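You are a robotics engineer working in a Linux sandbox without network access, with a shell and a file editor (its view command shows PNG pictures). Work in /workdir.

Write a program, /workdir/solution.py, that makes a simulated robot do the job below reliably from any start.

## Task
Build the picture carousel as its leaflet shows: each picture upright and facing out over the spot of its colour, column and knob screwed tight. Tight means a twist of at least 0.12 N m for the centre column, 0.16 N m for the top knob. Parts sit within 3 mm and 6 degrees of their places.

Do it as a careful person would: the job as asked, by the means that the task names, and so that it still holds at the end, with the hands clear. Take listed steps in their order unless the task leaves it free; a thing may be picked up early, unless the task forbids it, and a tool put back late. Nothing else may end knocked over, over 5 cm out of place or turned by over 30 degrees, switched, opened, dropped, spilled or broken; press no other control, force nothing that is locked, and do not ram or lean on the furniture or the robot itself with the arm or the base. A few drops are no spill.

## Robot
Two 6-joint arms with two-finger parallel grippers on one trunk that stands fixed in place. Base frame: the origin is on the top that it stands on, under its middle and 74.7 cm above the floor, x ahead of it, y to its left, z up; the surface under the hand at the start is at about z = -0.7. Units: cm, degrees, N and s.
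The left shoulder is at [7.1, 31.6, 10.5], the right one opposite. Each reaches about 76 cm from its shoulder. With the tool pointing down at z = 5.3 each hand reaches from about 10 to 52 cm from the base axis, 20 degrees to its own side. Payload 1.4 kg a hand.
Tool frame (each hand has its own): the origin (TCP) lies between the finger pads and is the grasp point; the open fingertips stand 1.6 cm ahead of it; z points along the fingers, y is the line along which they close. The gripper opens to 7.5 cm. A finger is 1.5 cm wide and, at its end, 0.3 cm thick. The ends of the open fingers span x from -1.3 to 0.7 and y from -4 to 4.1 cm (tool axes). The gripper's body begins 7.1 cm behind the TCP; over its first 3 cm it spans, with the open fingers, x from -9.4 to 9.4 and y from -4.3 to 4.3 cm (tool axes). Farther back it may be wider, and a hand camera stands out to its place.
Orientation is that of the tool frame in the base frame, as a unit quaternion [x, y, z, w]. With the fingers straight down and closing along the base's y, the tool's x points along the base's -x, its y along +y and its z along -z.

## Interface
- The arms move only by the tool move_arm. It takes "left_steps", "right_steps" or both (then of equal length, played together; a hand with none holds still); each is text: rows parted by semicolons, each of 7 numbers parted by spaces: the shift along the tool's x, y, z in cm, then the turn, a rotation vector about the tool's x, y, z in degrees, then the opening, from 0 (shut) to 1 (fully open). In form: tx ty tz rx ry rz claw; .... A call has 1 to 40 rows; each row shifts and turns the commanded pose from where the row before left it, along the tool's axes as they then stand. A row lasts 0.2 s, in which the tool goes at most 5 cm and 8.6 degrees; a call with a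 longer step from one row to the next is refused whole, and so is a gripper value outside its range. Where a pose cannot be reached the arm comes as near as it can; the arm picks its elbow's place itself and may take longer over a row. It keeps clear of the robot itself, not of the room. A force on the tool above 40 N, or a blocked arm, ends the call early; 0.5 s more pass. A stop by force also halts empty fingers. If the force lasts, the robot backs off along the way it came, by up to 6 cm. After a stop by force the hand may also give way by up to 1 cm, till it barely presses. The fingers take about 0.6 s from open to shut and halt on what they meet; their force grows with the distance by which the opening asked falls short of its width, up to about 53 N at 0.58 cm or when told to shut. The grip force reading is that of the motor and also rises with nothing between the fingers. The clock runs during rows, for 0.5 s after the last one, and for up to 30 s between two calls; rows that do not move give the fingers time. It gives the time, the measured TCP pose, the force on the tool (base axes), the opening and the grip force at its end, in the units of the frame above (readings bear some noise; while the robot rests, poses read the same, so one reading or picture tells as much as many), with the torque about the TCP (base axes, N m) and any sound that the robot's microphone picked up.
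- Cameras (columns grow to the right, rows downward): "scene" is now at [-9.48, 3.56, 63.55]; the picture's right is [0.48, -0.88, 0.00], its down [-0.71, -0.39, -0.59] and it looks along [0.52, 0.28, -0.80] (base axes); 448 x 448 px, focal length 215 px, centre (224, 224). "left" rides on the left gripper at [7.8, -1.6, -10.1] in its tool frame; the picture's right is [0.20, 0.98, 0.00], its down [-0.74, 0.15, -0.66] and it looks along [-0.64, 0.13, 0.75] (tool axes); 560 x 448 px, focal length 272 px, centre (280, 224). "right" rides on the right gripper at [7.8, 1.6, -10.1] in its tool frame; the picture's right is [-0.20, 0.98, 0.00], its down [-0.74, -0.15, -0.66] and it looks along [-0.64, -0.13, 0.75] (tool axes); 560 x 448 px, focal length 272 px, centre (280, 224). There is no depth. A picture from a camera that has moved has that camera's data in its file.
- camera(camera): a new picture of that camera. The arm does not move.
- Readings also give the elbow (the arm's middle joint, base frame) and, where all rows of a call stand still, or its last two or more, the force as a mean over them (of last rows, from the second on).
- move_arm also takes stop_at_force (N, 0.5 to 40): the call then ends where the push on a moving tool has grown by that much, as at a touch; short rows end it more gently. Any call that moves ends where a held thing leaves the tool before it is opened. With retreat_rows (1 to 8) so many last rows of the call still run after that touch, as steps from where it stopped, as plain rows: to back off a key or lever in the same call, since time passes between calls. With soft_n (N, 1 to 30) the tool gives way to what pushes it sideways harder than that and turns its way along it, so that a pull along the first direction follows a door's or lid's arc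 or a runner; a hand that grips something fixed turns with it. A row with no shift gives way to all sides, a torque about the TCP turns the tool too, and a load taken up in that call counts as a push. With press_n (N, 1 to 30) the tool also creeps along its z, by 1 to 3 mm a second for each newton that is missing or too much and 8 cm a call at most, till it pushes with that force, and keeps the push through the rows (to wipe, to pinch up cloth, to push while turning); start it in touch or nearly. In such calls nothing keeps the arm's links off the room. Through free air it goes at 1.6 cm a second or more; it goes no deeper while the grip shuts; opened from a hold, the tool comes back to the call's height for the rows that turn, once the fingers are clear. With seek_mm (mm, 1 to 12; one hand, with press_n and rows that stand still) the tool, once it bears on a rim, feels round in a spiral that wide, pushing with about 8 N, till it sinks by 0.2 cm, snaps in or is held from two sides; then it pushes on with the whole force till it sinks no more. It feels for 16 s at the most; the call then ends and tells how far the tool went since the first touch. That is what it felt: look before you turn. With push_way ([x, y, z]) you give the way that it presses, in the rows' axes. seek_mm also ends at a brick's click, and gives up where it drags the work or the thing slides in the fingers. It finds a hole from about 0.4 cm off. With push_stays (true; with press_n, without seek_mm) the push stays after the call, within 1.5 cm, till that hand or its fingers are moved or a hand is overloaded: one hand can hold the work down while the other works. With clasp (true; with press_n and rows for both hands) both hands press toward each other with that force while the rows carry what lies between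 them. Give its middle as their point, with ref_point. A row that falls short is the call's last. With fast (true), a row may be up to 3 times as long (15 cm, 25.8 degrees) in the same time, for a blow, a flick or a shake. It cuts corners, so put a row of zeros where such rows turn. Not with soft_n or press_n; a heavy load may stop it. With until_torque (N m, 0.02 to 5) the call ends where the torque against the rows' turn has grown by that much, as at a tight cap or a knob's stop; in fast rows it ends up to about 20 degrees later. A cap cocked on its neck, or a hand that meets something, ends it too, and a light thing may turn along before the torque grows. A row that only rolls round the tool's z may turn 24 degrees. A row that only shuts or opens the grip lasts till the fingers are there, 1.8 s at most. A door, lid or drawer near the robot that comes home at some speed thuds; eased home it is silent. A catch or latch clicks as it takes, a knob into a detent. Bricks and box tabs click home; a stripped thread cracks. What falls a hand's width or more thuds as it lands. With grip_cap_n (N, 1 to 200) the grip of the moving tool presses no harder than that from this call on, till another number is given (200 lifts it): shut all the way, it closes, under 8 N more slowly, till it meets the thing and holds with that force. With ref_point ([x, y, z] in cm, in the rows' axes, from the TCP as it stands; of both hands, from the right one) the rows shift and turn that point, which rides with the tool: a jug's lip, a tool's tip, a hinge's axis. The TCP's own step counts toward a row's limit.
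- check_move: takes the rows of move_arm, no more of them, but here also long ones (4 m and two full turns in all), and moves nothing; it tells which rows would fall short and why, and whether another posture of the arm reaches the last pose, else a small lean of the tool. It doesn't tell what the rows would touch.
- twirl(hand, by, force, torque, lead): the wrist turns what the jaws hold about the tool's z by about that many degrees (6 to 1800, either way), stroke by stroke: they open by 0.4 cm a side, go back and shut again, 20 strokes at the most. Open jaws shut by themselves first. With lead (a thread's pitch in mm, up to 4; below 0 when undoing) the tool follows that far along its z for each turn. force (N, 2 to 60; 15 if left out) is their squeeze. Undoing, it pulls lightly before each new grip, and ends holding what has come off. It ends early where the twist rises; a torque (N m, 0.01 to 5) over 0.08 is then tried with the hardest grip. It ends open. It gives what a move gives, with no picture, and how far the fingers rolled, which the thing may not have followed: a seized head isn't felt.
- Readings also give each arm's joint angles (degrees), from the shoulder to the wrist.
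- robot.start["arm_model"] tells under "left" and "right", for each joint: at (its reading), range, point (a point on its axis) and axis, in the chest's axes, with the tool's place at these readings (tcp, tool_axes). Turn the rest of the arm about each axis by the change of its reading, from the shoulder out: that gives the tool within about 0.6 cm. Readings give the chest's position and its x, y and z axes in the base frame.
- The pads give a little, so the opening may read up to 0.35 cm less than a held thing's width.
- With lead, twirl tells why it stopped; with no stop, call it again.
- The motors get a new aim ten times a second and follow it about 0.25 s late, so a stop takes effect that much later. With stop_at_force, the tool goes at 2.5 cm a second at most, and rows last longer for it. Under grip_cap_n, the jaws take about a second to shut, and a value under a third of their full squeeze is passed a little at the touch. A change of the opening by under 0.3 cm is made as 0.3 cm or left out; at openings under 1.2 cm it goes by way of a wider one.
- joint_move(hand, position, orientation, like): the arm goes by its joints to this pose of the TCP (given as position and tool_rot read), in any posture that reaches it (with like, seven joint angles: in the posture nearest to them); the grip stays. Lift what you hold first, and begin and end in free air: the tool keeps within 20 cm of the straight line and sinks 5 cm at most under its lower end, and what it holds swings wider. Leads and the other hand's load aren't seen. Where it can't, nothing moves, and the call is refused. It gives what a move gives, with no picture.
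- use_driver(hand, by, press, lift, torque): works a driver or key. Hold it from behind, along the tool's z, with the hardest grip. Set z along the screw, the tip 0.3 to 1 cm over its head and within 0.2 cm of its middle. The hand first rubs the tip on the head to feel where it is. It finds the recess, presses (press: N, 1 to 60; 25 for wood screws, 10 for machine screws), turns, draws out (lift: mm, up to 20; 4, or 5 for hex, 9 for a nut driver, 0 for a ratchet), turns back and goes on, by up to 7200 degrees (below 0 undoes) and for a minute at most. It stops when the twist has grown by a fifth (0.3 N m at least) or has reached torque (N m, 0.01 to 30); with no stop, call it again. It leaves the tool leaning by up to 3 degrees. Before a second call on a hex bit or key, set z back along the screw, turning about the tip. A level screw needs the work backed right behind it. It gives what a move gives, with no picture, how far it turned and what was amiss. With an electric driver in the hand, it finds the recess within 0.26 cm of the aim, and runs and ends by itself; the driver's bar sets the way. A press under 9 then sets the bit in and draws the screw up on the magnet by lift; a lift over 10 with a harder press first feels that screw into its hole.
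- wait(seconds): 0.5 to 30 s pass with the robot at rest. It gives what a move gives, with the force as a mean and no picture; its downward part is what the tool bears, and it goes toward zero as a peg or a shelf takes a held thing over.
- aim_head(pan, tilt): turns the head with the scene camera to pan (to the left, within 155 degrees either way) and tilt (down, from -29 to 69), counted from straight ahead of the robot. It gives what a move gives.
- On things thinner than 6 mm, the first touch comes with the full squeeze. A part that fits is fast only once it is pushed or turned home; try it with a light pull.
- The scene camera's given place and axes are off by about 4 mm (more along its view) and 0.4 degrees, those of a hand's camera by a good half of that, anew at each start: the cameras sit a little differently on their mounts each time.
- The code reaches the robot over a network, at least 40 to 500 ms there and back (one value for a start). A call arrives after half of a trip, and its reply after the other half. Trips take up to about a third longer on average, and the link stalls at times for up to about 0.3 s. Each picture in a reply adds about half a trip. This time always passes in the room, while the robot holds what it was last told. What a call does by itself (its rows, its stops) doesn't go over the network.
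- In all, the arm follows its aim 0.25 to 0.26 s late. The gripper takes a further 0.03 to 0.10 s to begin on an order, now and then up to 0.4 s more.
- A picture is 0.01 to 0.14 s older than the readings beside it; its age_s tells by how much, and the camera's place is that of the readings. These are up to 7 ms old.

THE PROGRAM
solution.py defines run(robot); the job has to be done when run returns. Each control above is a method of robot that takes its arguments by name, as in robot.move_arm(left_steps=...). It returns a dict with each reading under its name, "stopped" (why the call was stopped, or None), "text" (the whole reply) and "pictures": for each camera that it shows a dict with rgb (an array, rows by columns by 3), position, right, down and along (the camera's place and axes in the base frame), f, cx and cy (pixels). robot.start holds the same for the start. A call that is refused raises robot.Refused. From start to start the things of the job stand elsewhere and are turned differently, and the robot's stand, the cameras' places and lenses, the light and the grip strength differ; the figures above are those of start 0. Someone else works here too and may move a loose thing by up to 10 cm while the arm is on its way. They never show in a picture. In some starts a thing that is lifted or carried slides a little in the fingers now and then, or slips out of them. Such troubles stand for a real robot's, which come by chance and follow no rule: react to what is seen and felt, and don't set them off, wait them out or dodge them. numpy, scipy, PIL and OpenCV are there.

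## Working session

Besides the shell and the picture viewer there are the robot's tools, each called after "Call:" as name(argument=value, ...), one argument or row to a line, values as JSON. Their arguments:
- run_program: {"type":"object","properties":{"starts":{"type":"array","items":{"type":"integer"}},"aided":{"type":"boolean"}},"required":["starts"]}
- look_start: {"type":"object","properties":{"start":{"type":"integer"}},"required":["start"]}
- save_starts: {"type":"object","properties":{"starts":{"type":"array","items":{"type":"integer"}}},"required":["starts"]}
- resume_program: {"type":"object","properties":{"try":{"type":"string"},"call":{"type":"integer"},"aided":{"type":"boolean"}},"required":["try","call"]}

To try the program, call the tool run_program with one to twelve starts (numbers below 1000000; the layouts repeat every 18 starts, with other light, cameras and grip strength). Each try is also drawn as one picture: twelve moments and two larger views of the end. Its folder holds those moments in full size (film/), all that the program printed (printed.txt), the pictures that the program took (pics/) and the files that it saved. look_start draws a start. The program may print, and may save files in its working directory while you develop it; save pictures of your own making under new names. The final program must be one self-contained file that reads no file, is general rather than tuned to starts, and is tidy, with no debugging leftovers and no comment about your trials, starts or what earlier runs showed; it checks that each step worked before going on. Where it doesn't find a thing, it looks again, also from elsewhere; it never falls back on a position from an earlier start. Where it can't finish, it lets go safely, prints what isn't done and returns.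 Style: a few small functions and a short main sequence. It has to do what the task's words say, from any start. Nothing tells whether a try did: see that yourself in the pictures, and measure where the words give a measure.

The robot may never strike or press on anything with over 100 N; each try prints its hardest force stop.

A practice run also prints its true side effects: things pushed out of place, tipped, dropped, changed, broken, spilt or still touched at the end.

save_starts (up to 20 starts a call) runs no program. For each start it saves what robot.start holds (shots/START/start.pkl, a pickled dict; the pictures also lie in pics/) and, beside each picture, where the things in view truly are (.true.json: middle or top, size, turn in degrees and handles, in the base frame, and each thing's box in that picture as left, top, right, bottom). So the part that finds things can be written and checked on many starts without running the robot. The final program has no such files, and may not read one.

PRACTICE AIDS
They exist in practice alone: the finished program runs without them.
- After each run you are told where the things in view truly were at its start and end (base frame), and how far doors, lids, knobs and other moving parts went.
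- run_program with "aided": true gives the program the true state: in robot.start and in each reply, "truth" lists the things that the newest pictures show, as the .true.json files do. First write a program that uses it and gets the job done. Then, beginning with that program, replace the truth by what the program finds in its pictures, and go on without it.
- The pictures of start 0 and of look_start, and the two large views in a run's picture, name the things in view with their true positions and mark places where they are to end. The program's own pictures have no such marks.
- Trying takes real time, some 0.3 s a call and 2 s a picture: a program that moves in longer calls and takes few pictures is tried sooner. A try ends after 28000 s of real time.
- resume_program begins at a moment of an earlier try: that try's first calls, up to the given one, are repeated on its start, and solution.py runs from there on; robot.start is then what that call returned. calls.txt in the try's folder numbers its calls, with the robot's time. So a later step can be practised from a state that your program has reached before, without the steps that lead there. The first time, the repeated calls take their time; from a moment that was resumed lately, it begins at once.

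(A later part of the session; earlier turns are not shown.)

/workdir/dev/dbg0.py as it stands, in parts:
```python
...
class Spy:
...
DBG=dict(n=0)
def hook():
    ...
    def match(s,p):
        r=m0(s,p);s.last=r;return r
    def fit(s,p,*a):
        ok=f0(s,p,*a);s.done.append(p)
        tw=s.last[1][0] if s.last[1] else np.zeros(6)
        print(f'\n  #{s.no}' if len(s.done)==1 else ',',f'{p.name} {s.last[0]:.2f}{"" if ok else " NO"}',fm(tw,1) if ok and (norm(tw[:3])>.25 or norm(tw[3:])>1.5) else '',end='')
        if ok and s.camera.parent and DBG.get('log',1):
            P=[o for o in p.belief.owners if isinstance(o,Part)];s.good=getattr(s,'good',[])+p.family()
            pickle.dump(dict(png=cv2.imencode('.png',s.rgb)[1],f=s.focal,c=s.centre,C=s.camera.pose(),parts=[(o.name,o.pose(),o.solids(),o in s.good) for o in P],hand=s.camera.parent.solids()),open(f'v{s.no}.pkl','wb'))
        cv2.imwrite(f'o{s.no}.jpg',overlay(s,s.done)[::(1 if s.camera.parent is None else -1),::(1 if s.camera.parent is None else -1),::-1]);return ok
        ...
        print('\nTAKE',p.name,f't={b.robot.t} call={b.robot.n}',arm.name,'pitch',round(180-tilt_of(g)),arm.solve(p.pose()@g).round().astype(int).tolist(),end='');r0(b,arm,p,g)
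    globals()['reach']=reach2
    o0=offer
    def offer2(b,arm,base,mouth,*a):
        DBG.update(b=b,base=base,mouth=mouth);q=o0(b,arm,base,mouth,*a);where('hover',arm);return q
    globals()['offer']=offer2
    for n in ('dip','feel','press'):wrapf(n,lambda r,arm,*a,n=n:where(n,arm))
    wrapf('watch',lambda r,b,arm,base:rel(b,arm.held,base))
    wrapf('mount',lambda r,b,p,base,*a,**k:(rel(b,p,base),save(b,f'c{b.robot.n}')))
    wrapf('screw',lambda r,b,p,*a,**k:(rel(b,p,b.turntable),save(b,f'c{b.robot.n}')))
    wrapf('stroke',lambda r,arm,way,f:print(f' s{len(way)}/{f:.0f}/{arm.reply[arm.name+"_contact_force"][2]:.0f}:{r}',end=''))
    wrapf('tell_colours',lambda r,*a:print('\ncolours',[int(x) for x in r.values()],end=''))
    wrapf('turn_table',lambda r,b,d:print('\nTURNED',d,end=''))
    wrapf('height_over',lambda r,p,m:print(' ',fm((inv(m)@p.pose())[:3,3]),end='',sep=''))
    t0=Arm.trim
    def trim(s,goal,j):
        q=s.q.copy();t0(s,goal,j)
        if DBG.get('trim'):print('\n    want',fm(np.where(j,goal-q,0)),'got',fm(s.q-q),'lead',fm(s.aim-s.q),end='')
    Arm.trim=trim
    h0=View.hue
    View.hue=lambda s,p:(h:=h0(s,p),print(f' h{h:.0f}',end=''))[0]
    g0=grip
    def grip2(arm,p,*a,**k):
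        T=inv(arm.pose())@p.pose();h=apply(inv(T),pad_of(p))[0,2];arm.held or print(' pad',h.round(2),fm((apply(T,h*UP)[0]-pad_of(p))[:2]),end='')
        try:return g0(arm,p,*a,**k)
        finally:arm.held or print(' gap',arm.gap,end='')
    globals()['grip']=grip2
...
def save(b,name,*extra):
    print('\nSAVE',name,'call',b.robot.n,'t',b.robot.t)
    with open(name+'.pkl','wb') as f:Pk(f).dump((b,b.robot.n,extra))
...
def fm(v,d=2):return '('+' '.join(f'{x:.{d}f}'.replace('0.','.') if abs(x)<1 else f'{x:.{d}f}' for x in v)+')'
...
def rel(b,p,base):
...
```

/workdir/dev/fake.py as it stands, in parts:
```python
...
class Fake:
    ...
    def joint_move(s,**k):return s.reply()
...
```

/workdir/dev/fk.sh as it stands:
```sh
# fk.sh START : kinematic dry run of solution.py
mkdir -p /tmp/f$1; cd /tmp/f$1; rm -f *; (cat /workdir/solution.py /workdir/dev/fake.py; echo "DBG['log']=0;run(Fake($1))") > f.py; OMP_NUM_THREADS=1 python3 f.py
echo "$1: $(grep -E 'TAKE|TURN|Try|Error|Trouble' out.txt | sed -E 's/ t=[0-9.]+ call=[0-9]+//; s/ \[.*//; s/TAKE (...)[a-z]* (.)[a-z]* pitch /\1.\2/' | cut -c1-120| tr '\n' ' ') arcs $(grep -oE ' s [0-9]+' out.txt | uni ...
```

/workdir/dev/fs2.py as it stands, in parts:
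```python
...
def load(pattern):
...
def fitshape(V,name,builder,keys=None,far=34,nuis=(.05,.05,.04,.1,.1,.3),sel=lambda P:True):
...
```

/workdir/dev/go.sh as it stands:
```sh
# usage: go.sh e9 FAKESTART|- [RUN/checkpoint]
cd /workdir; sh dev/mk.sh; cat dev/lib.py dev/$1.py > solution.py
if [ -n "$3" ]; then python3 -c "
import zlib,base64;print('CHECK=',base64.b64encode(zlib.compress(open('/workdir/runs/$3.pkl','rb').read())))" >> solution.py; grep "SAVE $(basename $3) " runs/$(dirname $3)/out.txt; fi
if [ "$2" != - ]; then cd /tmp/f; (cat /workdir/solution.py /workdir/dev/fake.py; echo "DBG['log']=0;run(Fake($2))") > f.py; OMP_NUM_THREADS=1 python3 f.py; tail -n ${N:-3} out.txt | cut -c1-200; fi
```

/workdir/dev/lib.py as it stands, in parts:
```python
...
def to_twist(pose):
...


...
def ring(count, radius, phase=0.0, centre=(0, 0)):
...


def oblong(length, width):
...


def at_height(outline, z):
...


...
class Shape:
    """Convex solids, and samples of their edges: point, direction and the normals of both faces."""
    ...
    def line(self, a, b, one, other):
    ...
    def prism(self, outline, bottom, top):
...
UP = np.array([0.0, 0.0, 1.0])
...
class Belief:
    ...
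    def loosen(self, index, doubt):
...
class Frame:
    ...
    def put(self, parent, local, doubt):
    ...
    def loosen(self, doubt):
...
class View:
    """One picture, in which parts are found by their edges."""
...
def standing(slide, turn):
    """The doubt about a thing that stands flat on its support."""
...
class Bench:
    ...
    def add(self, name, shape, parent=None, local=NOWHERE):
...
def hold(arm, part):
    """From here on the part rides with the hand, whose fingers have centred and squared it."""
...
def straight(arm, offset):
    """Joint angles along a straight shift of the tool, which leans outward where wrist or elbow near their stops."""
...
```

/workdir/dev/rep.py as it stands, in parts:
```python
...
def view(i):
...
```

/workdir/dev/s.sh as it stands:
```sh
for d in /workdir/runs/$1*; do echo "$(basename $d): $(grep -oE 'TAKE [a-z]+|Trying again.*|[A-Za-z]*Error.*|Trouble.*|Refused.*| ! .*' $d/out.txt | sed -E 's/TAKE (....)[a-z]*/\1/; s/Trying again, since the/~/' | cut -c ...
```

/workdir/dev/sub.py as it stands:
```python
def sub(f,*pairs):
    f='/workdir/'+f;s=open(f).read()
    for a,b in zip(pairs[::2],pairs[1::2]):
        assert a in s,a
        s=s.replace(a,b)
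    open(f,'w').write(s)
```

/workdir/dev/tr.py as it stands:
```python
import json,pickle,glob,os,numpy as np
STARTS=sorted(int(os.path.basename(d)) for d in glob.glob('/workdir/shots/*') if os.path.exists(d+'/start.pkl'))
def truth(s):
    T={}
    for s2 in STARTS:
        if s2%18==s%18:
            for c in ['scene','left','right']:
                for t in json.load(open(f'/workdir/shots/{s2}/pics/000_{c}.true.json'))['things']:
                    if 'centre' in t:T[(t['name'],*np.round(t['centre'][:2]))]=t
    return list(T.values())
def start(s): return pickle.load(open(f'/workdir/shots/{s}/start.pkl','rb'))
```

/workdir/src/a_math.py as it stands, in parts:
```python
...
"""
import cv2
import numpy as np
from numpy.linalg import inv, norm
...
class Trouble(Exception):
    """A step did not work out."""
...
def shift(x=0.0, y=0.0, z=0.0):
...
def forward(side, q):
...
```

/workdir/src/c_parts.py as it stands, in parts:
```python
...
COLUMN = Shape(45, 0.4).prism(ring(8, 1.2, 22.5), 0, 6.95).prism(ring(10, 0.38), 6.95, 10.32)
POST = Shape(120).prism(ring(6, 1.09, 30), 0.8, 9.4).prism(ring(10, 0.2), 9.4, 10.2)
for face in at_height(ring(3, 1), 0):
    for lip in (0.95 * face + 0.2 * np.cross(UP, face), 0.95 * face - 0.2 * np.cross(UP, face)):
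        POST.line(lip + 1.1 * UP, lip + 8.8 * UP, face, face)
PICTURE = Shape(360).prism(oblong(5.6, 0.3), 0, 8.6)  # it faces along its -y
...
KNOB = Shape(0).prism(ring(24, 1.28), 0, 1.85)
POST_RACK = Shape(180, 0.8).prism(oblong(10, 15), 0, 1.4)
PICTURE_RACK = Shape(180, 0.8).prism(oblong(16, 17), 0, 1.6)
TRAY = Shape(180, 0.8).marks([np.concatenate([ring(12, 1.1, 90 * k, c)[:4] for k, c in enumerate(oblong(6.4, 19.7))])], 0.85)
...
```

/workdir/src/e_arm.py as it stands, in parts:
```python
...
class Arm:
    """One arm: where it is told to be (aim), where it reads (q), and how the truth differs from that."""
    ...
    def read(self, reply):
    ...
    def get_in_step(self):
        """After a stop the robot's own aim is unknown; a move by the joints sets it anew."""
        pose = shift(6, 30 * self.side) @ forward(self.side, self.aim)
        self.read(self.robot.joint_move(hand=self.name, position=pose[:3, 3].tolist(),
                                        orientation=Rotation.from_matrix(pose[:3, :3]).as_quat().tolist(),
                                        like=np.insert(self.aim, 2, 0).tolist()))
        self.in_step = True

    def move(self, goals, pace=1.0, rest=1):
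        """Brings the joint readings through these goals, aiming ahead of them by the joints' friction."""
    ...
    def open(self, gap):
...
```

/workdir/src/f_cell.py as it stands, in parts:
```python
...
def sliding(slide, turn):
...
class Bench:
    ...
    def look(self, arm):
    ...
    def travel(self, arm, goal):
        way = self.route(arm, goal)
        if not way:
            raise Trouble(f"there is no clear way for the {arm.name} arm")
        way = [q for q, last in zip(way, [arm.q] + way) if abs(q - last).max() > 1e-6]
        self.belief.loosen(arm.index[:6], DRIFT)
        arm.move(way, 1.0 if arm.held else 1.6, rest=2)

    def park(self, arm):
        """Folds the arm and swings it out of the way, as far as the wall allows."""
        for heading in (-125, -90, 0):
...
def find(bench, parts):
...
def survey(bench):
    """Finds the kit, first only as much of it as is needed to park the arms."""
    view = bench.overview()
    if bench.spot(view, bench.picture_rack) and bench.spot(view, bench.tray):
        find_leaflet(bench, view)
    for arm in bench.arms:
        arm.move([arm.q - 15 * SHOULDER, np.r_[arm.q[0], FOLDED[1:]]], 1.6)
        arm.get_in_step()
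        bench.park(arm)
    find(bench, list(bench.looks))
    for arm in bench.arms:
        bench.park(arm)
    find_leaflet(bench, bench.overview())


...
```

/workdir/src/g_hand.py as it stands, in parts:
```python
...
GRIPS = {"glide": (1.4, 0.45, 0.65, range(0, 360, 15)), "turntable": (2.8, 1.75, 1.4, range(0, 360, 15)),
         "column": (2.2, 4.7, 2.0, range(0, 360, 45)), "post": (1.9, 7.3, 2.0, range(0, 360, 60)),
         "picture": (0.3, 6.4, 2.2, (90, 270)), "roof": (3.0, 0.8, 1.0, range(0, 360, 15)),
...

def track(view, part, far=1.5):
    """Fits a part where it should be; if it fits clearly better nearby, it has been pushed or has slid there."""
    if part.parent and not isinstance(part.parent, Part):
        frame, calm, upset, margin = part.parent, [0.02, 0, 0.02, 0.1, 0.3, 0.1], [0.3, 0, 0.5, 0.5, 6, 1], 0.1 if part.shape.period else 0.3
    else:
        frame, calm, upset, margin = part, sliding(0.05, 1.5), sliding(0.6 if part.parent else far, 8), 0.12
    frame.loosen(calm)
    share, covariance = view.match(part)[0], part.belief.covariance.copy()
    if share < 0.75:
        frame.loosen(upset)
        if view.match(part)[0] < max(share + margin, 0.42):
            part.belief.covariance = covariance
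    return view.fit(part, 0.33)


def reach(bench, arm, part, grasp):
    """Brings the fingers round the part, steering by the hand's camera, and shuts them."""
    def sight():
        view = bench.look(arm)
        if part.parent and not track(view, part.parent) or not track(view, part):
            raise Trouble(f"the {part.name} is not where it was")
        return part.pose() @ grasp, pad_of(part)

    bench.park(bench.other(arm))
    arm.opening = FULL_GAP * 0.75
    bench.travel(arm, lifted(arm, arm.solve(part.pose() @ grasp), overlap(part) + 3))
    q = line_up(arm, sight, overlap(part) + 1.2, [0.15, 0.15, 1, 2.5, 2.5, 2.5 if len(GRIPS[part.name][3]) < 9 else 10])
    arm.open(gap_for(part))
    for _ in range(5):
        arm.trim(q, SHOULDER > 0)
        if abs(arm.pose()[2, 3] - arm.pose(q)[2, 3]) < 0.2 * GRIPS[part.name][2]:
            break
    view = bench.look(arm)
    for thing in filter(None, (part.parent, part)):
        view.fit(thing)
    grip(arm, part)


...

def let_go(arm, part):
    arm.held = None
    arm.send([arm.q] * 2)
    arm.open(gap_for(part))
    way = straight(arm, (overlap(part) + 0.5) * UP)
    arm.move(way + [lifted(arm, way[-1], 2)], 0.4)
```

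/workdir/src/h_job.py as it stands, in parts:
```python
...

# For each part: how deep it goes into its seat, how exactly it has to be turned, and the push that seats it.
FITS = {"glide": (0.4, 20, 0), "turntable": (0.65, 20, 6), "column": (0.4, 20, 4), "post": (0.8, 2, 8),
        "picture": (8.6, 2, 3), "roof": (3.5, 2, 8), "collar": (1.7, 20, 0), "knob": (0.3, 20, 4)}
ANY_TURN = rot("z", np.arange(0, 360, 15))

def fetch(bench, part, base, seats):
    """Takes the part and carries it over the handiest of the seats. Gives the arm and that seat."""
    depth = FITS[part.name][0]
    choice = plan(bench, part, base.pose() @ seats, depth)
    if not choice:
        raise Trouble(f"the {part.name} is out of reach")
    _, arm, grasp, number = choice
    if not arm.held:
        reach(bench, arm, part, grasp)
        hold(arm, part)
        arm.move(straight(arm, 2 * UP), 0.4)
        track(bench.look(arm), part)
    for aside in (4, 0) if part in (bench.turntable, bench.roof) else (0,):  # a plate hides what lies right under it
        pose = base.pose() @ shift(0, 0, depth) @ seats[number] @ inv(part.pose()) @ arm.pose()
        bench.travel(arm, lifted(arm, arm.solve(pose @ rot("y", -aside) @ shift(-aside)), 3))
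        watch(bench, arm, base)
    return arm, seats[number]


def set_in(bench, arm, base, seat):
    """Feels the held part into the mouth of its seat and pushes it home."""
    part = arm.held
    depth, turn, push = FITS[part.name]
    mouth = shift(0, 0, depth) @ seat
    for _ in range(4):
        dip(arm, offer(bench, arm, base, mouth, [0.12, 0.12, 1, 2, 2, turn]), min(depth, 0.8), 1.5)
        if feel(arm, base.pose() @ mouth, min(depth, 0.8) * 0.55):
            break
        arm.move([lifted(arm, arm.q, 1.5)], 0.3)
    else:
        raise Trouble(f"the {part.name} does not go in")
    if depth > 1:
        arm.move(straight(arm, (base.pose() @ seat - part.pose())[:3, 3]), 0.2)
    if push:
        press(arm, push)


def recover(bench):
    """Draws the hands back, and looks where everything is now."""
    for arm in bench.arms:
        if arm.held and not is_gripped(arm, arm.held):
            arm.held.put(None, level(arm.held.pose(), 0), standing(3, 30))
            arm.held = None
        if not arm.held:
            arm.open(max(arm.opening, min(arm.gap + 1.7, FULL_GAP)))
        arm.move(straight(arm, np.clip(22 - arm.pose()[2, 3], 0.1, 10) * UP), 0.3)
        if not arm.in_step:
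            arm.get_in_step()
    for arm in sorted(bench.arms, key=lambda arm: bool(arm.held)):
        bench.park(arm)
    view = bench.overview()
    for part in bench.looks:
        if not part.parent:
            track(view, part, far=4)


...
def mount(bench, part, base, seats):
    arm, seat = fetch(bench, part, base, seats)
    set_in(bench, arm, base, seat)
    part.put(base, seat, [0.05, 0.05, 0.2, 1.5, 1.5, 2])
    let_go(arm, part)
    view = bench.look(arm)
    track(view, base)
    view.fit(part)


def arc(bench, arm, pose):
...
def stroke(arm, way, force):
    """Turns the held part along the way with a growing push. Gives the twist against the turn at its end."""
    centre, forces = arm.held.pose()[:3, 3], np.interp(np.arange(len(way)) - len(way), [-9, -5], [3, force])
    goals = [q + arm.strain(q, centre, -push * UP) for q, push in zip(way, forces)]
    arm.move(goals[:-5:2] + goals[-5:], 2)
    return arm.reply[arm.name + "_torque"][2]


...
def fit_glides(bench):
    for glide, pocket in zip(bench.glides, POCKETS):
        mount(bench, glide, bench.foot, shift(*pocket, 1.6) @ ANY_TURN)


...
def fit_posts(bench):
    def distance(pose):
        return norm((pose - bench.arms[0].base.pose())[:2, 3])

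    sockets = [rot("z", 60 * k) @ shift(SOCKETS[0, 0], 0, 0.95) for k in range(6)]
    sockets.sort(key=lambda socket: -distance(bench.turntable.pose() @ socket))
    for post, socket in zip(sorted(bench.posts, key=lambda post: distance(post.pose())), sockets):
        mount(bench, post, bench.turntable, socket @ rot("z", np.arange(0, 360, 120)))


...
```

View /workdir/v/m.png

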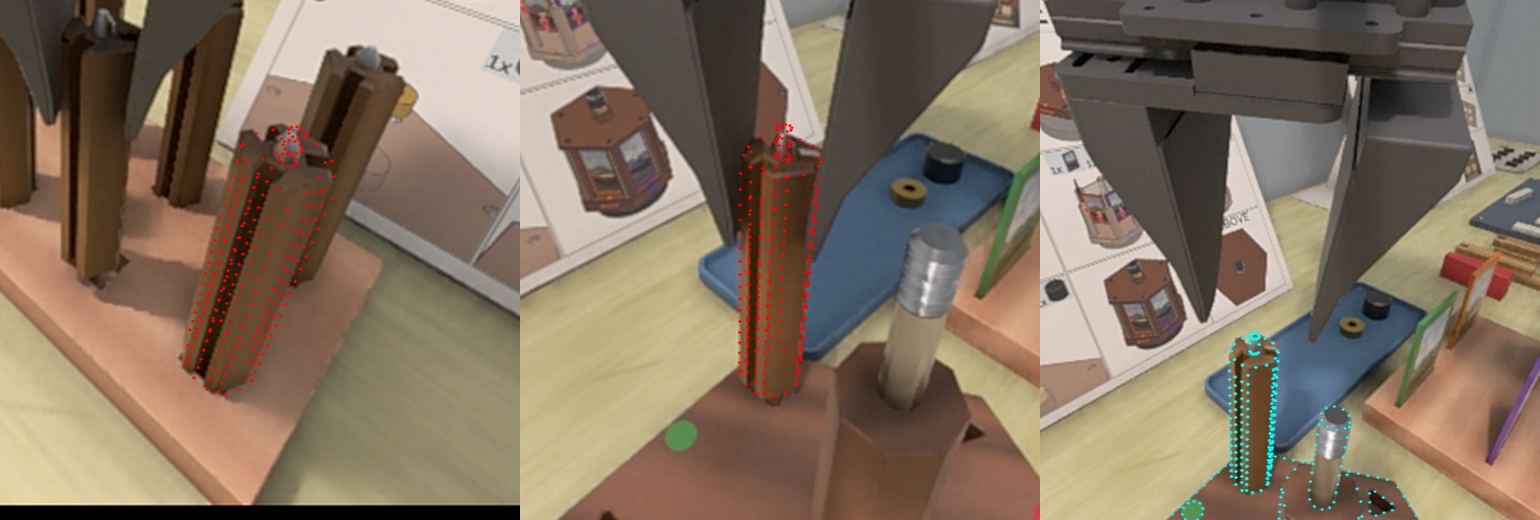

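```bash
cd /workdir/dev; cat fs2.py; python3 - <<'E'
from tr import *
seen=set()
for t in truth(1):
    if t['name'] not in seen and any(k in t['name'] for k in ('post','red pic','roof','collar','knob','column','rack','turnt','foot')):seen.add(t['name']);print(t['name'],t['centre'][2],t['size'],t.get('foot_top_z'))
E
```

```text
from lib import *
import glob,inspect
def load(pattern):
    V=[]
    for f in glob.glob(f'/workdir/runs/{pattern}/v*.pkl'):
        d=pickle.load(open(f,'rb'));d['file']=f;V.append(d)
    return V
def mkview(d):
    if 'v' not in d:
        e=View.edges_across;View.edges_across=lambda s,a:0
        d['v']=View(dict(rgb=cv2.imdecode(d['png'],1),f=d['f'],cx=d['c'][0]+.5,cy=d['c'][1]+.5),None,None);View.edges_across=e
        d['v'].dx=d['v'].dx;d['v'].rgb=None
    return d['v']
def fitshape(V,name,builder,keys=None,far=34,nuis=(.05,.05,.04,.1,.1,.3),sel=lambda P:True):
    init={k:v.default for k,v in inspect.signature(builder).parameters.items()}
    keys=keys or list(init);x=np.array([init[k] for k in keys],float);n=len(keys)
    mk=lambda x:builder(**{**init,**dict(zip(keys,x))})
    for span in (5,3,2,2):
        S=mk(x);E0=S.edges;dE=[];cnt=0;sh=[]
        for e in np.eye(n):
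            E1=mk(x+e*1e-6).edges;s=1e-6
            if E1.shape!=E0.shape:E1=mk(x-e*1e-6).edges;s=-1e-6
            dE.append((E1[:,0]-E0[:,0])/s if E1.shape==E0.shape else 0*E0[:,0])
        A=np.eye(n)*.5;b=np.zeros(n)
        for d in V:
          for i,(nm,P,_,good) in enumerate(d['parts']):
            C=d['C']
            if nm!=name or not good or norm(C[:3,3]-P[:3,3])>far or not sel(P):continue
            v=mkview(d);E=moved(P,E0);T=inv(C)@P
            sight=unit(C[:3,3]-E[:,0]);f=(E[:,2:]*sight[:,None]).sum(2)>0;bend=(E[:,2]*E[:,3]).sum(1)
            u,ac=v.trace(T,E0);so=np.concatenate([d['hand'],S.solids@inv(P)]+[p[2] for j,p in enumerate(d['parts']) if j!=i])
            ok=np.where((bend>.8)&(bend<.9999),f[:,0]!=f[:,1],f.any(1))&(u>5).all(1)&(u<[554,442]).all(1)&~hidden(E[:,0],C[:3,3],so)
            if ok.sum()<10:continue
            ac=unit(ac[ok]);g,w=v.snap(u[ok],ac,span);sh.append((w*np.exp(-g**2/1.5)).mean());w=w/(1+(g*3/span)**2);cnt+=1
            J=np.array([((v.project(apply(T,E0[ok,0]+q[ok]*1e-3))-u[ok])*ac).sum(1)/1e-3 for q in dE]).T
            K=v.motion(T,E0[ok])*nuis;W=np.diag(w/.25);W=W-W@K@inv(np.eye(6)+K.T@W@K)@K.T@W
            A+=J.T@W@J;b+=J.T@W@g
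        x+=np.linalg.solve(A,b)
    print(name,cnt,f'share {np.mean(sh):.2f}',' '.join(f'{k}={v:.3f}~{s:.2f}' for k,v,s in zip(keys,x,np.sqrt(np.diag(inv(A))))))
def rounded(a,b,r):
    return np.concatenate([ring(12,r,90*k,c)[:4] for k,c in enumerate(oblong(a-2*r,b-2*r))])
if __name__=='__main__':
    V=load(sys.argv[1])
    fitshape(V,'foot',lambda R=6.,top=2.,rs=4.2,hole=.755,piv=.4,ph=2.9,bot=0.:Shape(120).prism(ring(48,R),bot,top).prism(ring(10,piv),top,ph).marks([ring(14,hole,0,c) for c in ring(3,rs)],top))
    fitshape(V,'tray',lambda a=8.3,b=21.8,h=.75,x=0.,y=0.,r=.8:Shape(180,.8).marks([rounded(a,b,r)+[x,y]],h))
    fitshape(V,'post rack',lambda a=9.9,b=14.8,h=1.4,x=0.,y=0.,bot=0.:Shape(180,.8).prism(oblong(a,b)+[x,y],bot,h),far=45)
    fitshape(V,'picture rack',lambda a=16.,b=17.,h=1.4,x=0.,y=0.,bot=0.:Shape(180,.8).prism(oblong(a,b)+[x,y],bot,h))
    fitshape(V,'picture',lambda a=5.6,b=.3,h=8.6,x=0.,y=0.:Shape(180,.8).prism(oblong(a,b)+[x,y],0,h))
    fitshape(V,'glide',lambda r=.68,h=1.1,bot=0.:Shape(0).prism(ring(14,r),bot,h),far=20)
    fitshape(V,'collar',lambda r=1.09,h=.9,bot=0.,hole=.42:Shape(0).prism(ring(20,r),bot,h).marks([ring(10,hole)],h),far=25)
    fitshape(V,'knob',lambda r=1.3,h=1.95,bot=0.,y=0.:Shape(0).prism(ring(24,r,0,(0,y)),bot,h),far=30)
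    fitshape(V,'roof',lambda R=8.3,h=.6,hub=1.48,top=1.8,hole=.39,rs=6.62,bot=0.:Shape(60).prism(ring(6,R),bot,h).prism(ring(24,hub),h,top).marks([ring(10,hole,0,c) for c in ring(6,rs)],h))
    fitshape(V,'turntable',lambda R=8.3,h=1.4,hub=1.39,top=3.2,stud=4.25,tri=.92,rs=6.62,sp=.53,rp=6.58,bot=0.:Shape(60).prism(ring(6,R),bot,h).prism(ring(24,hub),h,top).prism(ring(10,.33),top,stud).marks([ring(3,tri,180+60*k,c) for k,c in enumerate(ring(6,rs))]+[ring(10,sp,0,c) for c in ring(6,rp,30)],h))
carousel foot 0.9 [12.0, 12.0, 3.0] [-0.6, 2.4]
turntable 1.7 [16.6, 14.4, 4.5] [-0.6, 3.9]
grooved post 5.2 [1.9, 2.2, 10.4] [0.0, 10.4]
small red picture 4.1 [5.6, 0.3, 8.6] [-0.2, 8.4]
```

```bash
cd /workdir/dev; python3 - <<'E'
from fs2 import *
V=[d for d in load('026_start[147]*')+load('029*') if any(p[0]=='post' and p[3] and norm((p[1]-d['C'])[:3,3])<30 for p in d['parts'])]
V=[d for d in V if not ('026_start1/' in d['file'] and int(d['file'].split('/v')[-1][:-4])>69)][:70];print(len(V))
def post(R=1.09,bot=.8,top=9.4,pin=.2,tip=10.2,lip=.2,l0=1.1,l1=8.8):
    P=Shape(120).prism(ring(6,R,30),bot,top).prism(ring(10,pin),top,tip)
    for face in at_height(ring(3, 1), 0):
        for s in (1,-1):
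            l=R*.866*face+s*lip*np.cross(UP,face);P.line(l+1.1*UP,l+8.8*UP,face,face)
    return P
fitshape(V,'post',post,['R','bot','top','pin','tip','lip'],far=30,nuis=(.08,.08,.04,.3,.3,2),sel=lambda P:P[2,3]<.8)
fitshape(V,'post',post,['R','bot','top','pin','tip','lip'],far=30,nuis=(.05,.05,.02,.3,.3,2),sel=lambda P:P[2,3]>.8)
fitshape(V,'post rack',lambda a=10.,b=15.,h=1.4,x=0.,y=0.,bot=0.:Shape(180,.8).prism(oblong(a,b)+[x,y],bot,h),far=45)
E
python3 zoom.py post 45 6 029_start1:12 >/dev/null; python3 - <<'E'
import pickle,cv2,numpy as np
ims=[]
for n,(x,y) in ((12,(335,150)),(12,(335,260)),(13,(277,280))):
    d=pickle.load(open(f'/workdir/runs/029_start1/v{n}.pkl','rb'));im=cv2.imdecode(d['png'],1)[::-1,::-1,::-1]
    P=min([p[1] for p in d['parts'] if p[0]=='post'],key=lambda P:np.linalg.norm((P-d['C'])[:3,3]));X=(np.linalg.inv(d['C'])@P@[0,0,.8 if y==260 else 9.4,1]);u=X[:2]/X[2]*d['f']+d['c'];x,y=(np.array([559,447])-u).astype(int)
    ims.append(cv2.resize((255*(im[y-30:y+30,x-30:x+30]/255)**.6).astype(np.uint8),None,fx=7,fy=7,interpolation=cv2.INTER_CUBIC))
cv2.imwrite('/workdir/v/m.png',np.hstack(ims))
E
```

```text
17
post 48 share 0.69 R=1.093~0.00 bot=0.850~0.02 top=9.504~0.01 pin=0.128~0.00 tip=10.181~0.01 lip=0.187~0.00
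post 9 share 0.68 R=1.106~0.00 bot=0.783~0.03 top=9.424~0.02 pin=0.084~0.01 tip=10.084~0.02 lip=0.178~0.00
post rack 8 share 0.84 a=10.175~0.12 b=15.234~0.18 h=1.059~0.23 x=0.207~0.15 y=0.116~0.09 bot=-0.481~0.25
```

View /workdir/v/m.png

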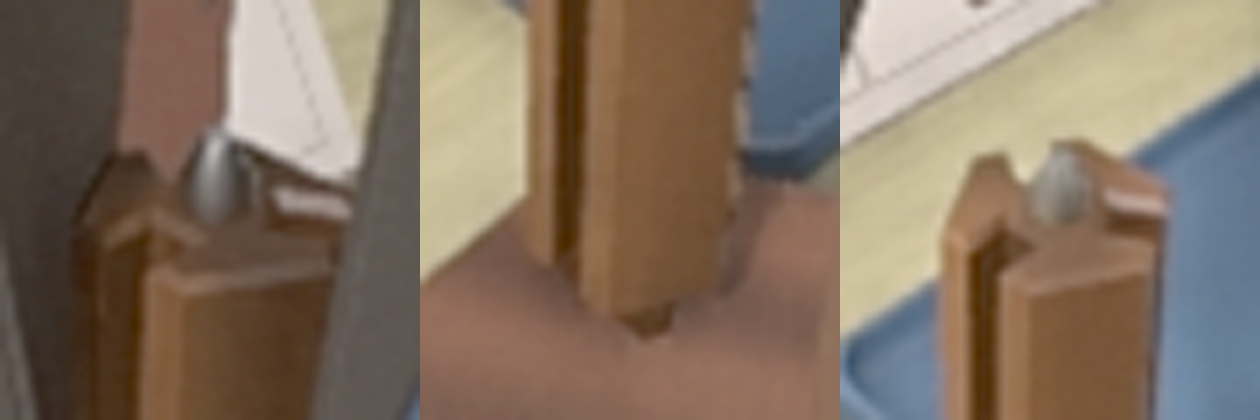

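```bash
cd /workdir/dev; python3 - <<'E'
from sub import sub
sub('src/c_parts.py' if 'POST = ' in open('../src/c_parts.py').read() else 'src/b_shape.py',
'prism(ring(6, 1.09, 30), 0.8, 9.4).prism(ring(10, 0.2), 9.4, 10.2)','prism(ring(6, 1.097, 30), 1.02, 9.68).prism(ring(10, 0.13), 9.68, 10.33)',
'0.95 * face + 0.2 * np.cross(UP, face), 0.95 * face - 0.2 *','0.95 * face + 0.19 * np.cross(UP, face), 0.95 * face - 0.19 *','lip + 1.1 * UP, lip + 8.8 * UP','lip + 1.3 * UP, lip + 9 * UP',
'oblong(10, 15), 0, 1.4','oblong(10, 15), 0, 1.6')
s=open('../src/g_hand.py').read()
a=s.index('def track(');b=s.index('def reach(')
s=s[:a]+'''def track(view, part):
    """Fits a part where it should be; if it fits clearly better nearby, it has been pushed or has slid there."""
    frame, calm, upsets = part, sliding(0.05, 1.5), [(sliding(0.6 if part.parent else 1.2, 8), 0.12)]
    if part.parent and not isinstance(part.parent, Part):
        frame, calm, upsets = part.parent, [0.02, 0, 0.02, 0.1, 0.3, 0.1], [([0.3, 0, 0.5, 0.5, 6, 1], 0.1 if part.shape.period else 0.3)]
    elif not part.parent or part.parent.shape is TRAY:
        upsets.append((sliding(4, 8 * bool(part.shape.period)), 0.22))
    frame.loosen(calm)
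    share, covariance = view.match(part)[0], part.belief.covariance.copy()
    for doubt, margin in upsets if share < 0.7 else []:
        frame.loosen(doubt)
        if view.match(part)[0] > max(share, 0.32) + margin:
            break
        part.belief.covariance = covariance.copy()
        if share > 0.5:
            break
    return view.fit(part, 0.33)


'''+s[b:]
s=s.replace('"post": (1.9, 7.3,','"post": (1.9, 7.6,').rstrip()+'\n    arm.get_in_step()\n'
s=s.replace('''        view = bench.look(arm)
        if part.parent and not track(view, part.parent) or not track(view, part):
            raise Trouble(f"the {part.name} is not where it was")
''','''        view, before = bench.look(arm), part.local
        if part.parent and not track(view, part.parent) or not track(view, part):
            raise Trouble(f"the {part.name} is not where it was")
        for twin in bench.parts:  # a search may have come upon one of the same kind
            if twin is not part and twin.shape is part.shape and norm((twin.pose() - part.pose())[:3, 3]) < 1:
                twin.local = before
''')
open('../src/g_hand.py','w').write(s)
sub('src/h_job.py','"post": (0.8, 2, 8)','"post": (1.0, 2, 8)','"picture": (8.6,','"picture": (8.7,','SOCKETS[0, 0], 0, 0.95','SOCKETS[0, 0], 0, 0.75','track(view, part, far=4)','track(view, part)','[3, force])','[min(10, force), force])',
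'shift(*pocket, 1.6)','shift(*pocket, 1.2)','"glide": (0.4,','"glide": (0.8,')
sub('src/e_arm.py','''        """After a stop the robot's own aim is unknown; a move by the joints sets it anew."""
        pose = shift(6, 30 * self.side) @ forward(self.side, self.aim)
        self.read(self.robot.joint_move(hand=self.name, position=pose[:3, 3].tolist(),
                                        orientation=Rotation.from_matrix(pose[:3, :3]).as_quat().tolist(),
                                        like=np.insert(self.aim, 2, 0).tolist()))
        self.in_step = True
''','''        """After a stop or a hard push the robot's own aim is unknown; a move by the joints sets it anew."""
        pose = shift(6, 30 * self.side) @ forward(self.side, self.aim)
        with suppress(self.robot.Refused):
            self.read(self.robot.joint_move(hand=self.name, position=pose[:3, 3].tolist(),
                                            orientation=Rotation.from_matrix(pose[:3, :3]).as_quat().tolist(),
                                            like=np.insert(self.aim, 2, 0).tolist()))
            self.in_step = True
''')
sub('src/a_math.py','import cv2\n','from contextlib import suppress\n\nimport cv2\n')
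sub('src/f_cell.py','''        arm.move(way, 1.0 if arm.held else 1.6, rest=2)
''','''        arm.move(way, 1.0 if arm.held else 1.6, rest=2)
        if not arm.in_step:
            arm.get_in_step()
''','''        arm.get_in_step()
        bench.park(arm)
    find(''','''        arm.get_in_step()
        bench.park(arm)
    find(''')
sub('src/g_hand.py','0.4)\n    arm.get_in_step()\n','0.4)\n','''def let_go(arm, part):
    arm.held = None''','''def let_go(arm, part):
    arm.held, arm.in_step = None, False''')
sub('dev/dbg0.py',"    h0=View.hue",'''    s0=Arm.get_in_step
    def gis(s):
        q=s.q.copy();s0(s)
        if abs(s.q-q).max()>.7 or not s.in_step:print(' SYNC',s.in_step,fm(s.q-q,1),end='')
    Arm.get_in_step=gis
    h0=View.hue''')
E
grep -n "min(depth" ../src/h_job.py
```

```text
36:        dip(arm, offer(bench, arm, base, mouth, [0.12, 0.12, 1, 2, 2, turn]), min(depth, 0.8), 1.5)
37:        if feel(arm, base.pose() @ mouth, min(depth, 0.8) * 0.55):
```

```bash
cd /workdir/dev; python3 - <<'E'
from sub import sub
s=open('../src/h_job.py').read()
a=s.index('# For each part: how deep');b=s.index('ANY_TURN =')
s=s[:a]+'''# For each part: how deep it goes into its seat, how far it is first dipped in, how exactly it has to be
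# turned, and the push that seats it.
FITS = {"glide": (0.8, 0.3, 20, 0), "turntable": (0.65, 0.65, 20, 6), "column": (0.4, 0.4, 20, 4), "post": (1.0, 1.0, 2, 8),
        "picture": (8.7, 1.3, 2, 3), "roof": (3.45, 1.0, 2, 8), "collar": (1.65, 0.9, 20, 0), "knob": (0.4, 0.4, 20, 4)}
'''+s[b:]
open('../src/h_job.py','w').write(s)
sub('src/h_job.py','depth, turn, push = FITS','depth, lead, turn, push = FITS','min(depth, 0.8), 1.5','lead, 1.5','min(depth, 0.8) * 0.55','lead / 2',
'''        reach(bench, arm, part, grasp)
        hold(arm, part)
        arm.move(straight(arm, 2 * UP), 0.4)''','''        rise = depth + 1 if part.parent is base else 2
        reach(bench, arm, part, grasp)
        hold(arm, part)
        arm.move(straight(arm, rise * UP), 0.4)''',
'''    track(view, base)
    view.fit(part)
''','''    track(view, base)
    part.loosen([0.1, 0.1, 0.4, 2, 2, 2])
    view.fit(part)
''','part.put(base, seat, [0.05, 0.05, 0.2, 1.5, 1.5, 2])','part.put(base, seat, standing(0.03, 0.5))')
sub('dev/dbg0.py',"(rel(b,p,base),save(","(rel(b,p,base),print(' DEV',fm(to_twist(inv(DBG['mouth']@shift(0,0,-FITS[p.name][0]))@p.local)),end=''),save(")
E
cd ..; sh dev/go.sh e13 -; sh dev/fk.sh 0
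```

```text
0: gli.l10 gli.l10 gli.l10 tur.l10 col.l10 pos.l10 pos.l10 pos.l10 pos.l10 pos.l10 pos.l15 col.l10 col.l10 TURNED -100 pic.l15 col.l5 col.l5 TURNED -120 pic.r25 pic.l15 col.l5 TURNED -60 pic.l15 col.l5 TURNED -60 pic.l25 col.l5 TURNED -60 pic.l15 roo.l10 col.l15 kno.l20  arcs  s 17 s 31 s 10 s 19
```

Call:
run_program(
  starts=[1,7,4,48,14,10],
  aided=true,
)

```text
start 1: the program ran to its end; ended at 383 s after 203 calls; force stops 0; side effects: none; picture: runs/030_start1/film.png
truly, at the start (base frame, cm): carousel foot middle [35.1, 10.1, 1.1], turned -65.0 degrees; nylon glide middle [44.6, -7.9, 0.6], turned 85.0 degrees; nylon glide middle [44.3, -11.5, 0.6], turned 85.0 degrees; turntable middle [30.6, 32.6, 1.9], turned -10.0 degrees; grooved post middle [47.9, 31.2, 5.4], turned -66.0 degrees; grooved post middle [47.3, 26.5, 5.4], turned -66.0 degrees; grooved post middle [46.8, 21.7, 5.4], turned -66.0 degrees; grooved post middle [52.6, 30.7, 5.4], turned -66.0 degrees; grooved post middle [52.1, 25.9, 5.4], turned -66.0 degrees; grooved post middle [51.6, 21.2, 5.4], turned -66.0 degrees; small red picture middle [29.3, -16.2, 4.4], turned -96.0 degrees; small yellow picture middle [24.2, -6.7, 4.4], turned -96.0 degrees; small green picture middle [36.5, -8.1, 4.4], turned -96.0 degrees; small blue picture middle [23.2, -15.5, 4.4], turned -96.0 degrees; small orange picture middle [35.5, -16.9, 4.4], turned -96.0 degrees; small purple picture middle [30.3, -7.4, 4.4], turned -96.0 degrees
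truly, at the end (base frame, cm): carousel foot middle [35.1, 10.1, 1.1], turned -65.0 degrees; turntable middle [35.2, 10.0, 4.2], turned -52.0 degrees; grooved post middle [47.9, 31.2, 5.4], turned -66.0 degrees; grooved post middle [47.3, 26.5, 5.4], turned -66.0 degrees; grooved post middle [51.0, 21.3, 4.1], turned -81.0 degrees; grooved post middle [52.6, 30.7, 5.4], turned -66.0 degrees; grooved post middle [52.1, 25.9, 5.4], turned -66.0 degrees; grooved post middle [55.5, 20.7, 4.3], turned -79.0 degrees; small red picture middle [29.3, -16.2, 4.4], turned -96.0 degrees; small yellow picture middle [24.2, -6.7, 4.4], turned -96.0 degrees; small green picture middle [36.5, -8.1, 4.4], turned -96.0 degrees; small blue picture middle [23.2, -15.5, 4.4], turned -96.0 degrees; small orange picture middle [35.5, -16.9, 4.4], turned -96.0 degrees; small purple picture middle [30.3, -7.4, 4.4], turned -96.0 degrees; carousel roof middle [33.7, 52.8, 0.6], turned -18.0 degrees; brass collar middle [43.8, -13.3, 0.5], turned 84.0 degrees

start 7: the program ran to its end; ended at 1509 s after 781 calls; force stops 0; side effects: none; picture: runs/030_start7/film.png
truly, at the start (base frame, cm): carousel foot middle [23.2, -2.4, 1.0], turned 8.0 degrees; nylon glide middle [41.3, -10.5, 0.4], turned 81.0 degrees; nylon glide middle [40.7, -14.0, 0.4], turned 81.0 degrees; nylon glide middle [40.1, -17.6, 0.4], turned 81.0 degrees; turntable middle [24.8, 19.0, 1.7], turned 146.0 degrees; grooved post middle [44.7, 20.0, 5.3], turned -67.0 degrees; grooved post middle [44.2, 15.2, 5.3], turned -67.0 degrees; grooved post middle [43.6, 10.4, 5.3], turned -67.0 degrees; grooved post middle [49.5, 19.4, 5.3], turned -67.0 degrees; grooved post middle [49.0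, 14.6, 5.3], turned -67.0 degrees; grooved post middle [48.4, 9.9, 5.3], turned -67.0 degrees; small red picture middle [26.1, -27.4, 4.2], turned -97.0 degrees; small yellow picture middle [20.9, -17.9, 4.2], turned -97.0 degrees; small green picture middle [33.2, -19.4, 4.2], turned -97.0 degrees; small blue picture middle [19.9, -26.7, 4.2], turned -97.0 degrees; small orange picture middle [32.2, -28.1, 4.2], turned -97.0 degrees
truly, at the end (base frame, cm): turntable middle [23.2, -2.4, 4.0], turned 176.0 degrees; grooved post middle [20.5, 3.9, 7.8], turned 115.0 degrees; grooved post middle [27.1, 3.3, 7.8], turned 55.0 degrees; grooved post middle [16.3, -2.3, 7.8], turned 55.0 degrees; grooved post middle [19.3, -8.1, 7.8], turned 116.0 degrees; small red picture middle [17.8, -5.2, 7.9], turned -63.0 degrees; small purple picture middle [18.8, 1.3, 8.6], turned -122.0 degrees; carousel roof middle [23.3, -2.4, 13.9], turned -7.0 degrees; brass collar middle [23.2, -2.4, 15.2], turned 114.0 degrees; centre column middle [23.2, -2.4, 10.5], turned -43.0 degrees; top knob middle [16.9, -3.1, 14.7], turned 76.0 degrees

start 4: the program ran to its end; ended at 291 s after 162 calls; force stops 0; side effects: none; picture: runs/030_start4/film.png
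truly, at the start (base frame, cm): carousel foot middle [27.7, 29.6, 0.8], turned 92.0 degrees; turntable middle [19.8, 51.2, 1.5], turned -16.0 degrees; grooved post middle [44.3, 55.8, 5.1], turned -63.0 degrees; grooved post middle [44.1, 51.0, 5.1], turned -63.0 degrees; grooved post middle [43.8, 46.2, 5.1], turned -63.0 degrees; grooved post middle [49.1, 55.5, 5.1], turned -63.0 degrees; grooved post middle [48.9, 50.7, 5.1], turned -63.0 degrees; grooved post middle [48.6, 45.9, 5.1], turned -63.0 degrees; small red picture middle [28.6, 7.4, 4.0], turned -93.0 degrees; small yellow picture middle [22.9, 16.5, 4.0], turned -93.0 degrees; small green picture middle [35.2, 15.8, 4.0], turned -93.0 degrees; small blue picture middle [22.4, 7.7, 4.0], turned -93.0 degrees; small orange picture middle [34.8, 7.0, 4.0], turned -93.0 degrees; small purple picture middle [29.1, 16.1, 4.0], turned -93.0 degrees; carousel roof middle [14.7, 73.6, 0.2], turned -101.0 degrees; brass collar middle [42.8, 14.3, 0.1], turned 93.0 degrees
truly, at the end (base frame, cm): turntable middle [27.7, 29.6, 3.8], turned -75.0 degrees; grooved post middle [44.3, 55.8, 5.1], turned -63.0 degrees; grooved post middle [44.1, 51.0, 5.1], turned -63.0 degrees; grooved post middle [43.8, 46.2, 5.1], turned -63.0 degrees; grooved post middle [49.1, 55.5, 5.1], turned -63.0 degrees; grooved post middle [48.9, 50.7, 5.1], turned -63.0 degrees; grooved post middle [48.6, 45.9, 5.1], turned -63.0 degrees; small red picture middle [28.6, 7.4, 4.0], turned -93.0 degrees; small yellow picture middle [22.9, 16.5, 4.0], turned -93.0 degrees; small green picture middle [35.2, 15.8, 4.0], turned -93.0 degrees; small blue picture middle [22.4, 7.7, 4.0], turned -93.0 degrees; small orange picture middle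 [34.8, 7.0, 4.0], turned -93.0 degrees; small purple picture middle [29.1, 16.1, 4.0], turned -93.0 degrees; carousel roof middle [14.7, 73.6, 0.2], turned -101.0 degrees; brass collar middle [42.8, 14.3, 0.1], turned 93.0 degrees; centre column middle [51.4, 61.1, 4.5], turned -95.0 degrees

start 48: the program ran to its end; ended at 228 s after 121 calls; force stops 0; side effects: pc glide is still touched; picture: runs/030_start48/film.png
truly, at the start (base frame, cm): carousel foot middle [22.2, 39.3, 1.2], turned 130.0 degrees; turntable middle [11.0, 60.6, 2.0], turned 73.0 degrees; grooved post middle [37.9, 64.3, 5.5], turned -57.0 degrees; grooved post middle [38.2, 59.5, 5.5], turned -57.0 degrees; grooved post middle [38.5, 54.7, 5.5], turned -57.0 degrees; grooved post middle [43.0, 59.8, 5.5], turned -57.0 degrees; grooved post middle [43.3, 55.0, 5.5], turned -57.0 degrees; small red picture middle [27.8, 14.4, 4.5], turned -87.0 degrees; small yellow picture middle [21.0, 22.8, 4.5], turned -87.0 degrees; small green picture middle [33.4, 23.6, 4.5], turned -87.0 degrees; small blue picture middle [21.6, 14.0, 4.5], turned -87.0 degrees; small orange picture middle [33.9, 14.8, 4.5], turned -87.0 degrees; small purple picture middle [27.2, 23.2, 4.5], turned -87.0 degrees; carousel roof middle [28.4, 84.5, 0.7], turned -170.0 degrees; centre column middle [34.1, 72.0, 4.9], turned -52.0 degrees; top knob middle [41.4, 17.8, 1.2], turned -88.0 degrees
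truly, at the end (base frame, cm): carousel foot middle [22.2, 39.3, 1.2], turned 130.0 degrees; nylon glide middle [26.1, 37.8, 1.5], turned 117.0 degrees; nylon glide middle [21.4, 43.4, 1.5], turned 129.0 degrees; nylon glide middle [20.5, 37.6, 5.6], turned 157.0 degrees; turntable middle [11.0, 60.6, 2.0], turned 73.0 degrees; grooved post middle [37.9, 64.3, 5.5], turned -57.0 degrees; grooved post middle [43.3, 55.0, 5.5], turned -57.0 degrees; small red picture middle [27.8, 14.4, 4.5], turned -87.0 degrees; small yellow picture middle [21.0, 22.8, 4.5], turned -87.0 degrees; small green picture middle [33.4, 23.6, 4.5], turned -87.0 degrees; small blue picture middle [21.6, 14.0, 4.5], turned -87.0 degrees; small orange picture middle [33.9, 14.8, 4.5], turned -87.0 degrees; small purple picture middle [27.2, 23.2, 4.5], turned -87.0 degrees; carousel roof middle [28.4, 84.5, 0.7], turned -170.0 degrees; centre column middle [34.1, 72.0, 4.9], turned -52.0 degrees; top knob middle [41.4, 17.8, 1.2], turned -88.0 degrees

start 14: the program ran to its end; ended at 1568 s after 916 calls; force stops 0; side effects: pc roof is still touched; picture: runs/030_start14/film.png
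truly, at the start (base frame, cm): carousel foot middle [22.2, -20.5, 1.1], turned -7.0 degrees; nylon glide middle [47.1, -31.0, 0.6], turned 86.0 degrees; nylon glide middle [46.8, -34.6, 0.6], turned 86.0 degrees; nylon glide middle [46.5, -38.2, 0.6], turned 86.0 degrees; turntable middle [22.1, -0.3, 1.9], turned -90.0 degrees; grooved post middle [42.0, 6.1, 5.4], turned -55.0 degrees; grooved post middle [42.3, 1.4, 5.4], turned -55.0 degrees; grooved post middle [42.7, -3.4, 5.4], turned -55.0 degrees; grooved post middle [46.7, 6.5, 5.4], turned -55.0 degrees; grooved post middle [47.1, 1.7, 5.4], turned -55.0 degrees; grooved post middle [47.5, -3.0, 5.4], turned -55.0 degrees; small red picture middle [32.9, -44.0, 4.3], turned -85.0 degrees; small yellow picture middle [26.0, -35.7, 4.3], turned -85.0 degrees; small green picture middle [38.3, -34.7, 4.3], turned -85.0 degrees; small orange picture middle [39.0, -43.5, 4.3], turned -85.0 degrees; small purple picture middle [32.1, -35.2, 4.3], turned -85.0 degrees
truly, at the end (base frame, cm): turntable middle [22.2, -20.5, 4.1], turned -27.0 degrees; grooved post middle [27.8, -16.9, 7.8], turned 33.0 degrees; grooved post middle [21.9, -13.9, 7.8], turned 93.0 degrees; grooved post middle [16.4, -17.5, 7.8], turned 33.0 degrees; grooved post middle [28.1, -23.5, 7.8], turned 93.0 degrees; grooved post middle [22.6, -27.1, 7.8], turned 33.0 degrees; grooved post middle [16.7, -24.1, 7.8], turned 93.0 degrees; small red picture middle [28.0, -20.2, 8.0], turned 93.0 degrees; small yellow picture middle [24.8, -15.4, 8.0], turned 153.0 degrees; small green picture middle [19.2, -15.7, 8.0], turned -147.0 degrees; small blue picture middle [16.6, -20.8, 8.0], turned -88.0 degrees; small orange picture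 middle [19.6, -25.6, 8.0], turned -27.0 degrees; small purple picture middle [25.3, -25.3, 8.0], turned 33.0 degrees; carousel roof middle [24.1, -20.0, 21.7], turned -164.0 degrees; brass collar middle [46.3, -42.0, 0.5], turned 86.0 degrees; centre column middle [22.2, -20.5, 10.7], turned 2.0 degrees

start 10: the program ran to its end; ended at 1447 s after 817 calls; force stops 0; side effects: none; picture: runs/030_start10/film.png
truly, at the start (base frame, cm): carousel foot middle [19.8, -3.1, 0.8], turned -66.0 degrees; nylon glide middle [45.4, -14.7, 0.3], turned 86.0 degrees; nylon glide middle [45.1, -18.3, 0.3], turned 86.0 degrees; nylon glide middle [44.9, -21.9, 0.3], turned 86.0 degrees; turntable middle [29.0, 19.2, 1.6], turned 13.0 degrees; grooved post middle [44.7, 22.1, 5.1], turned -60.0 degrees; grooved post middle [44.6, 17.3, 5.1], turned -60.0 degrees; grooved post middle [44.6, 12.5, 5.1], turned -60.0 degrees; grooved post middle [49.5, 22.0, 5.1], turned -60.0 degrees; grooved post middle [49.4, 17.2, 5.1], turned -60.0 degrees; grooved post middle [49.4, 12.4, 5.1], turned -60.0 degrees; small red picture middle [31.2, -27.0, 4.0], turned -90.0 degrees; small yellow picture middle [25.1, -18.2, 4.0], turned -90.0 degrees; small green picture middle [37.5, -18.3, 4.0], turned -90.0 degrees; small blue picture middle [25.0, -27.0, 4.0], turned -90.0 degrees; small orange picture middle [37.4, -27.1, 4.0], turned -90.0 degrees
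truly, at the end (base frame, cm): turntable middle [19.8, -3.0, 3.9], turned -159.0 degrees; grooved post middle [18.7, -9.8, 7.6], turned 141.0 degrees; grooved post middle [13.6, -5.7, 7.7], turned -160.0 degrees; grooved post middle [14.7, 1.6, 7.7], turned 141.0 degrees; grooved post middle [20.9, 3.8, 7.6], turned -159.0 degrees; small blue picture middle [23.6, 1.4, 7.7], turned 139.0 degrees; small orange picture middle [17.8, 2.7, 7.7], turned -161.0 degrees; small purple picture middle [14.2, -1.5, 8.6], turned -98.0 degrees; carousel roof middle [19.9, -3.0, 13.7], turned 20.0 degrees; brass collar middle [19.9, -2.9, 15.1], turned 129.0 degrees; centre column middle [19.8, -3.0, 10.4], turned 15.0 degrees; top knob middle [44.2, -10.0, 0.7], turned -29.0 degrees
```

```bash
cd /workdir; sh dev/s.sh 030
```

```text
030_start1: 3 glid turn colu ~ column is not in the fingers. colu ~ column is not where it was. colu ~ column is not where it was. colu Trouble: the column is not where it was 
030_start10: 3 glid turn colu 6 post pict 2 colu pict 2 colu pict colu pict colu pict colu pict roof coll knob ! move_arm heard: thud~ knob is not in the fingers. 2 ~ knob is out of reach. Trouble: the knob is out of reach 
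030_start14: 3 glid turn colu 6 post colu pict colu pict colu pict colu pict colu pict colu pict roof 3 ~ roof is not where it should be. Trouble: the roof is not where it should be 
030_start4: 3 glid turn 3 ~ column is out of reach. Trouble: the column is out of reach 
030_start48: 3 glid 3 ~ glide is not where it should be. Trouble: the glide is not where it should be 
030_start7: 3 glid turn colu 6 post 2 colu 2 pict 2 colu 3 pict 2 colu pict roof coll knob ~ knob is not in the fingers. 2 ~ knob is out of reach. Trouble: the knob is out of reach 
```

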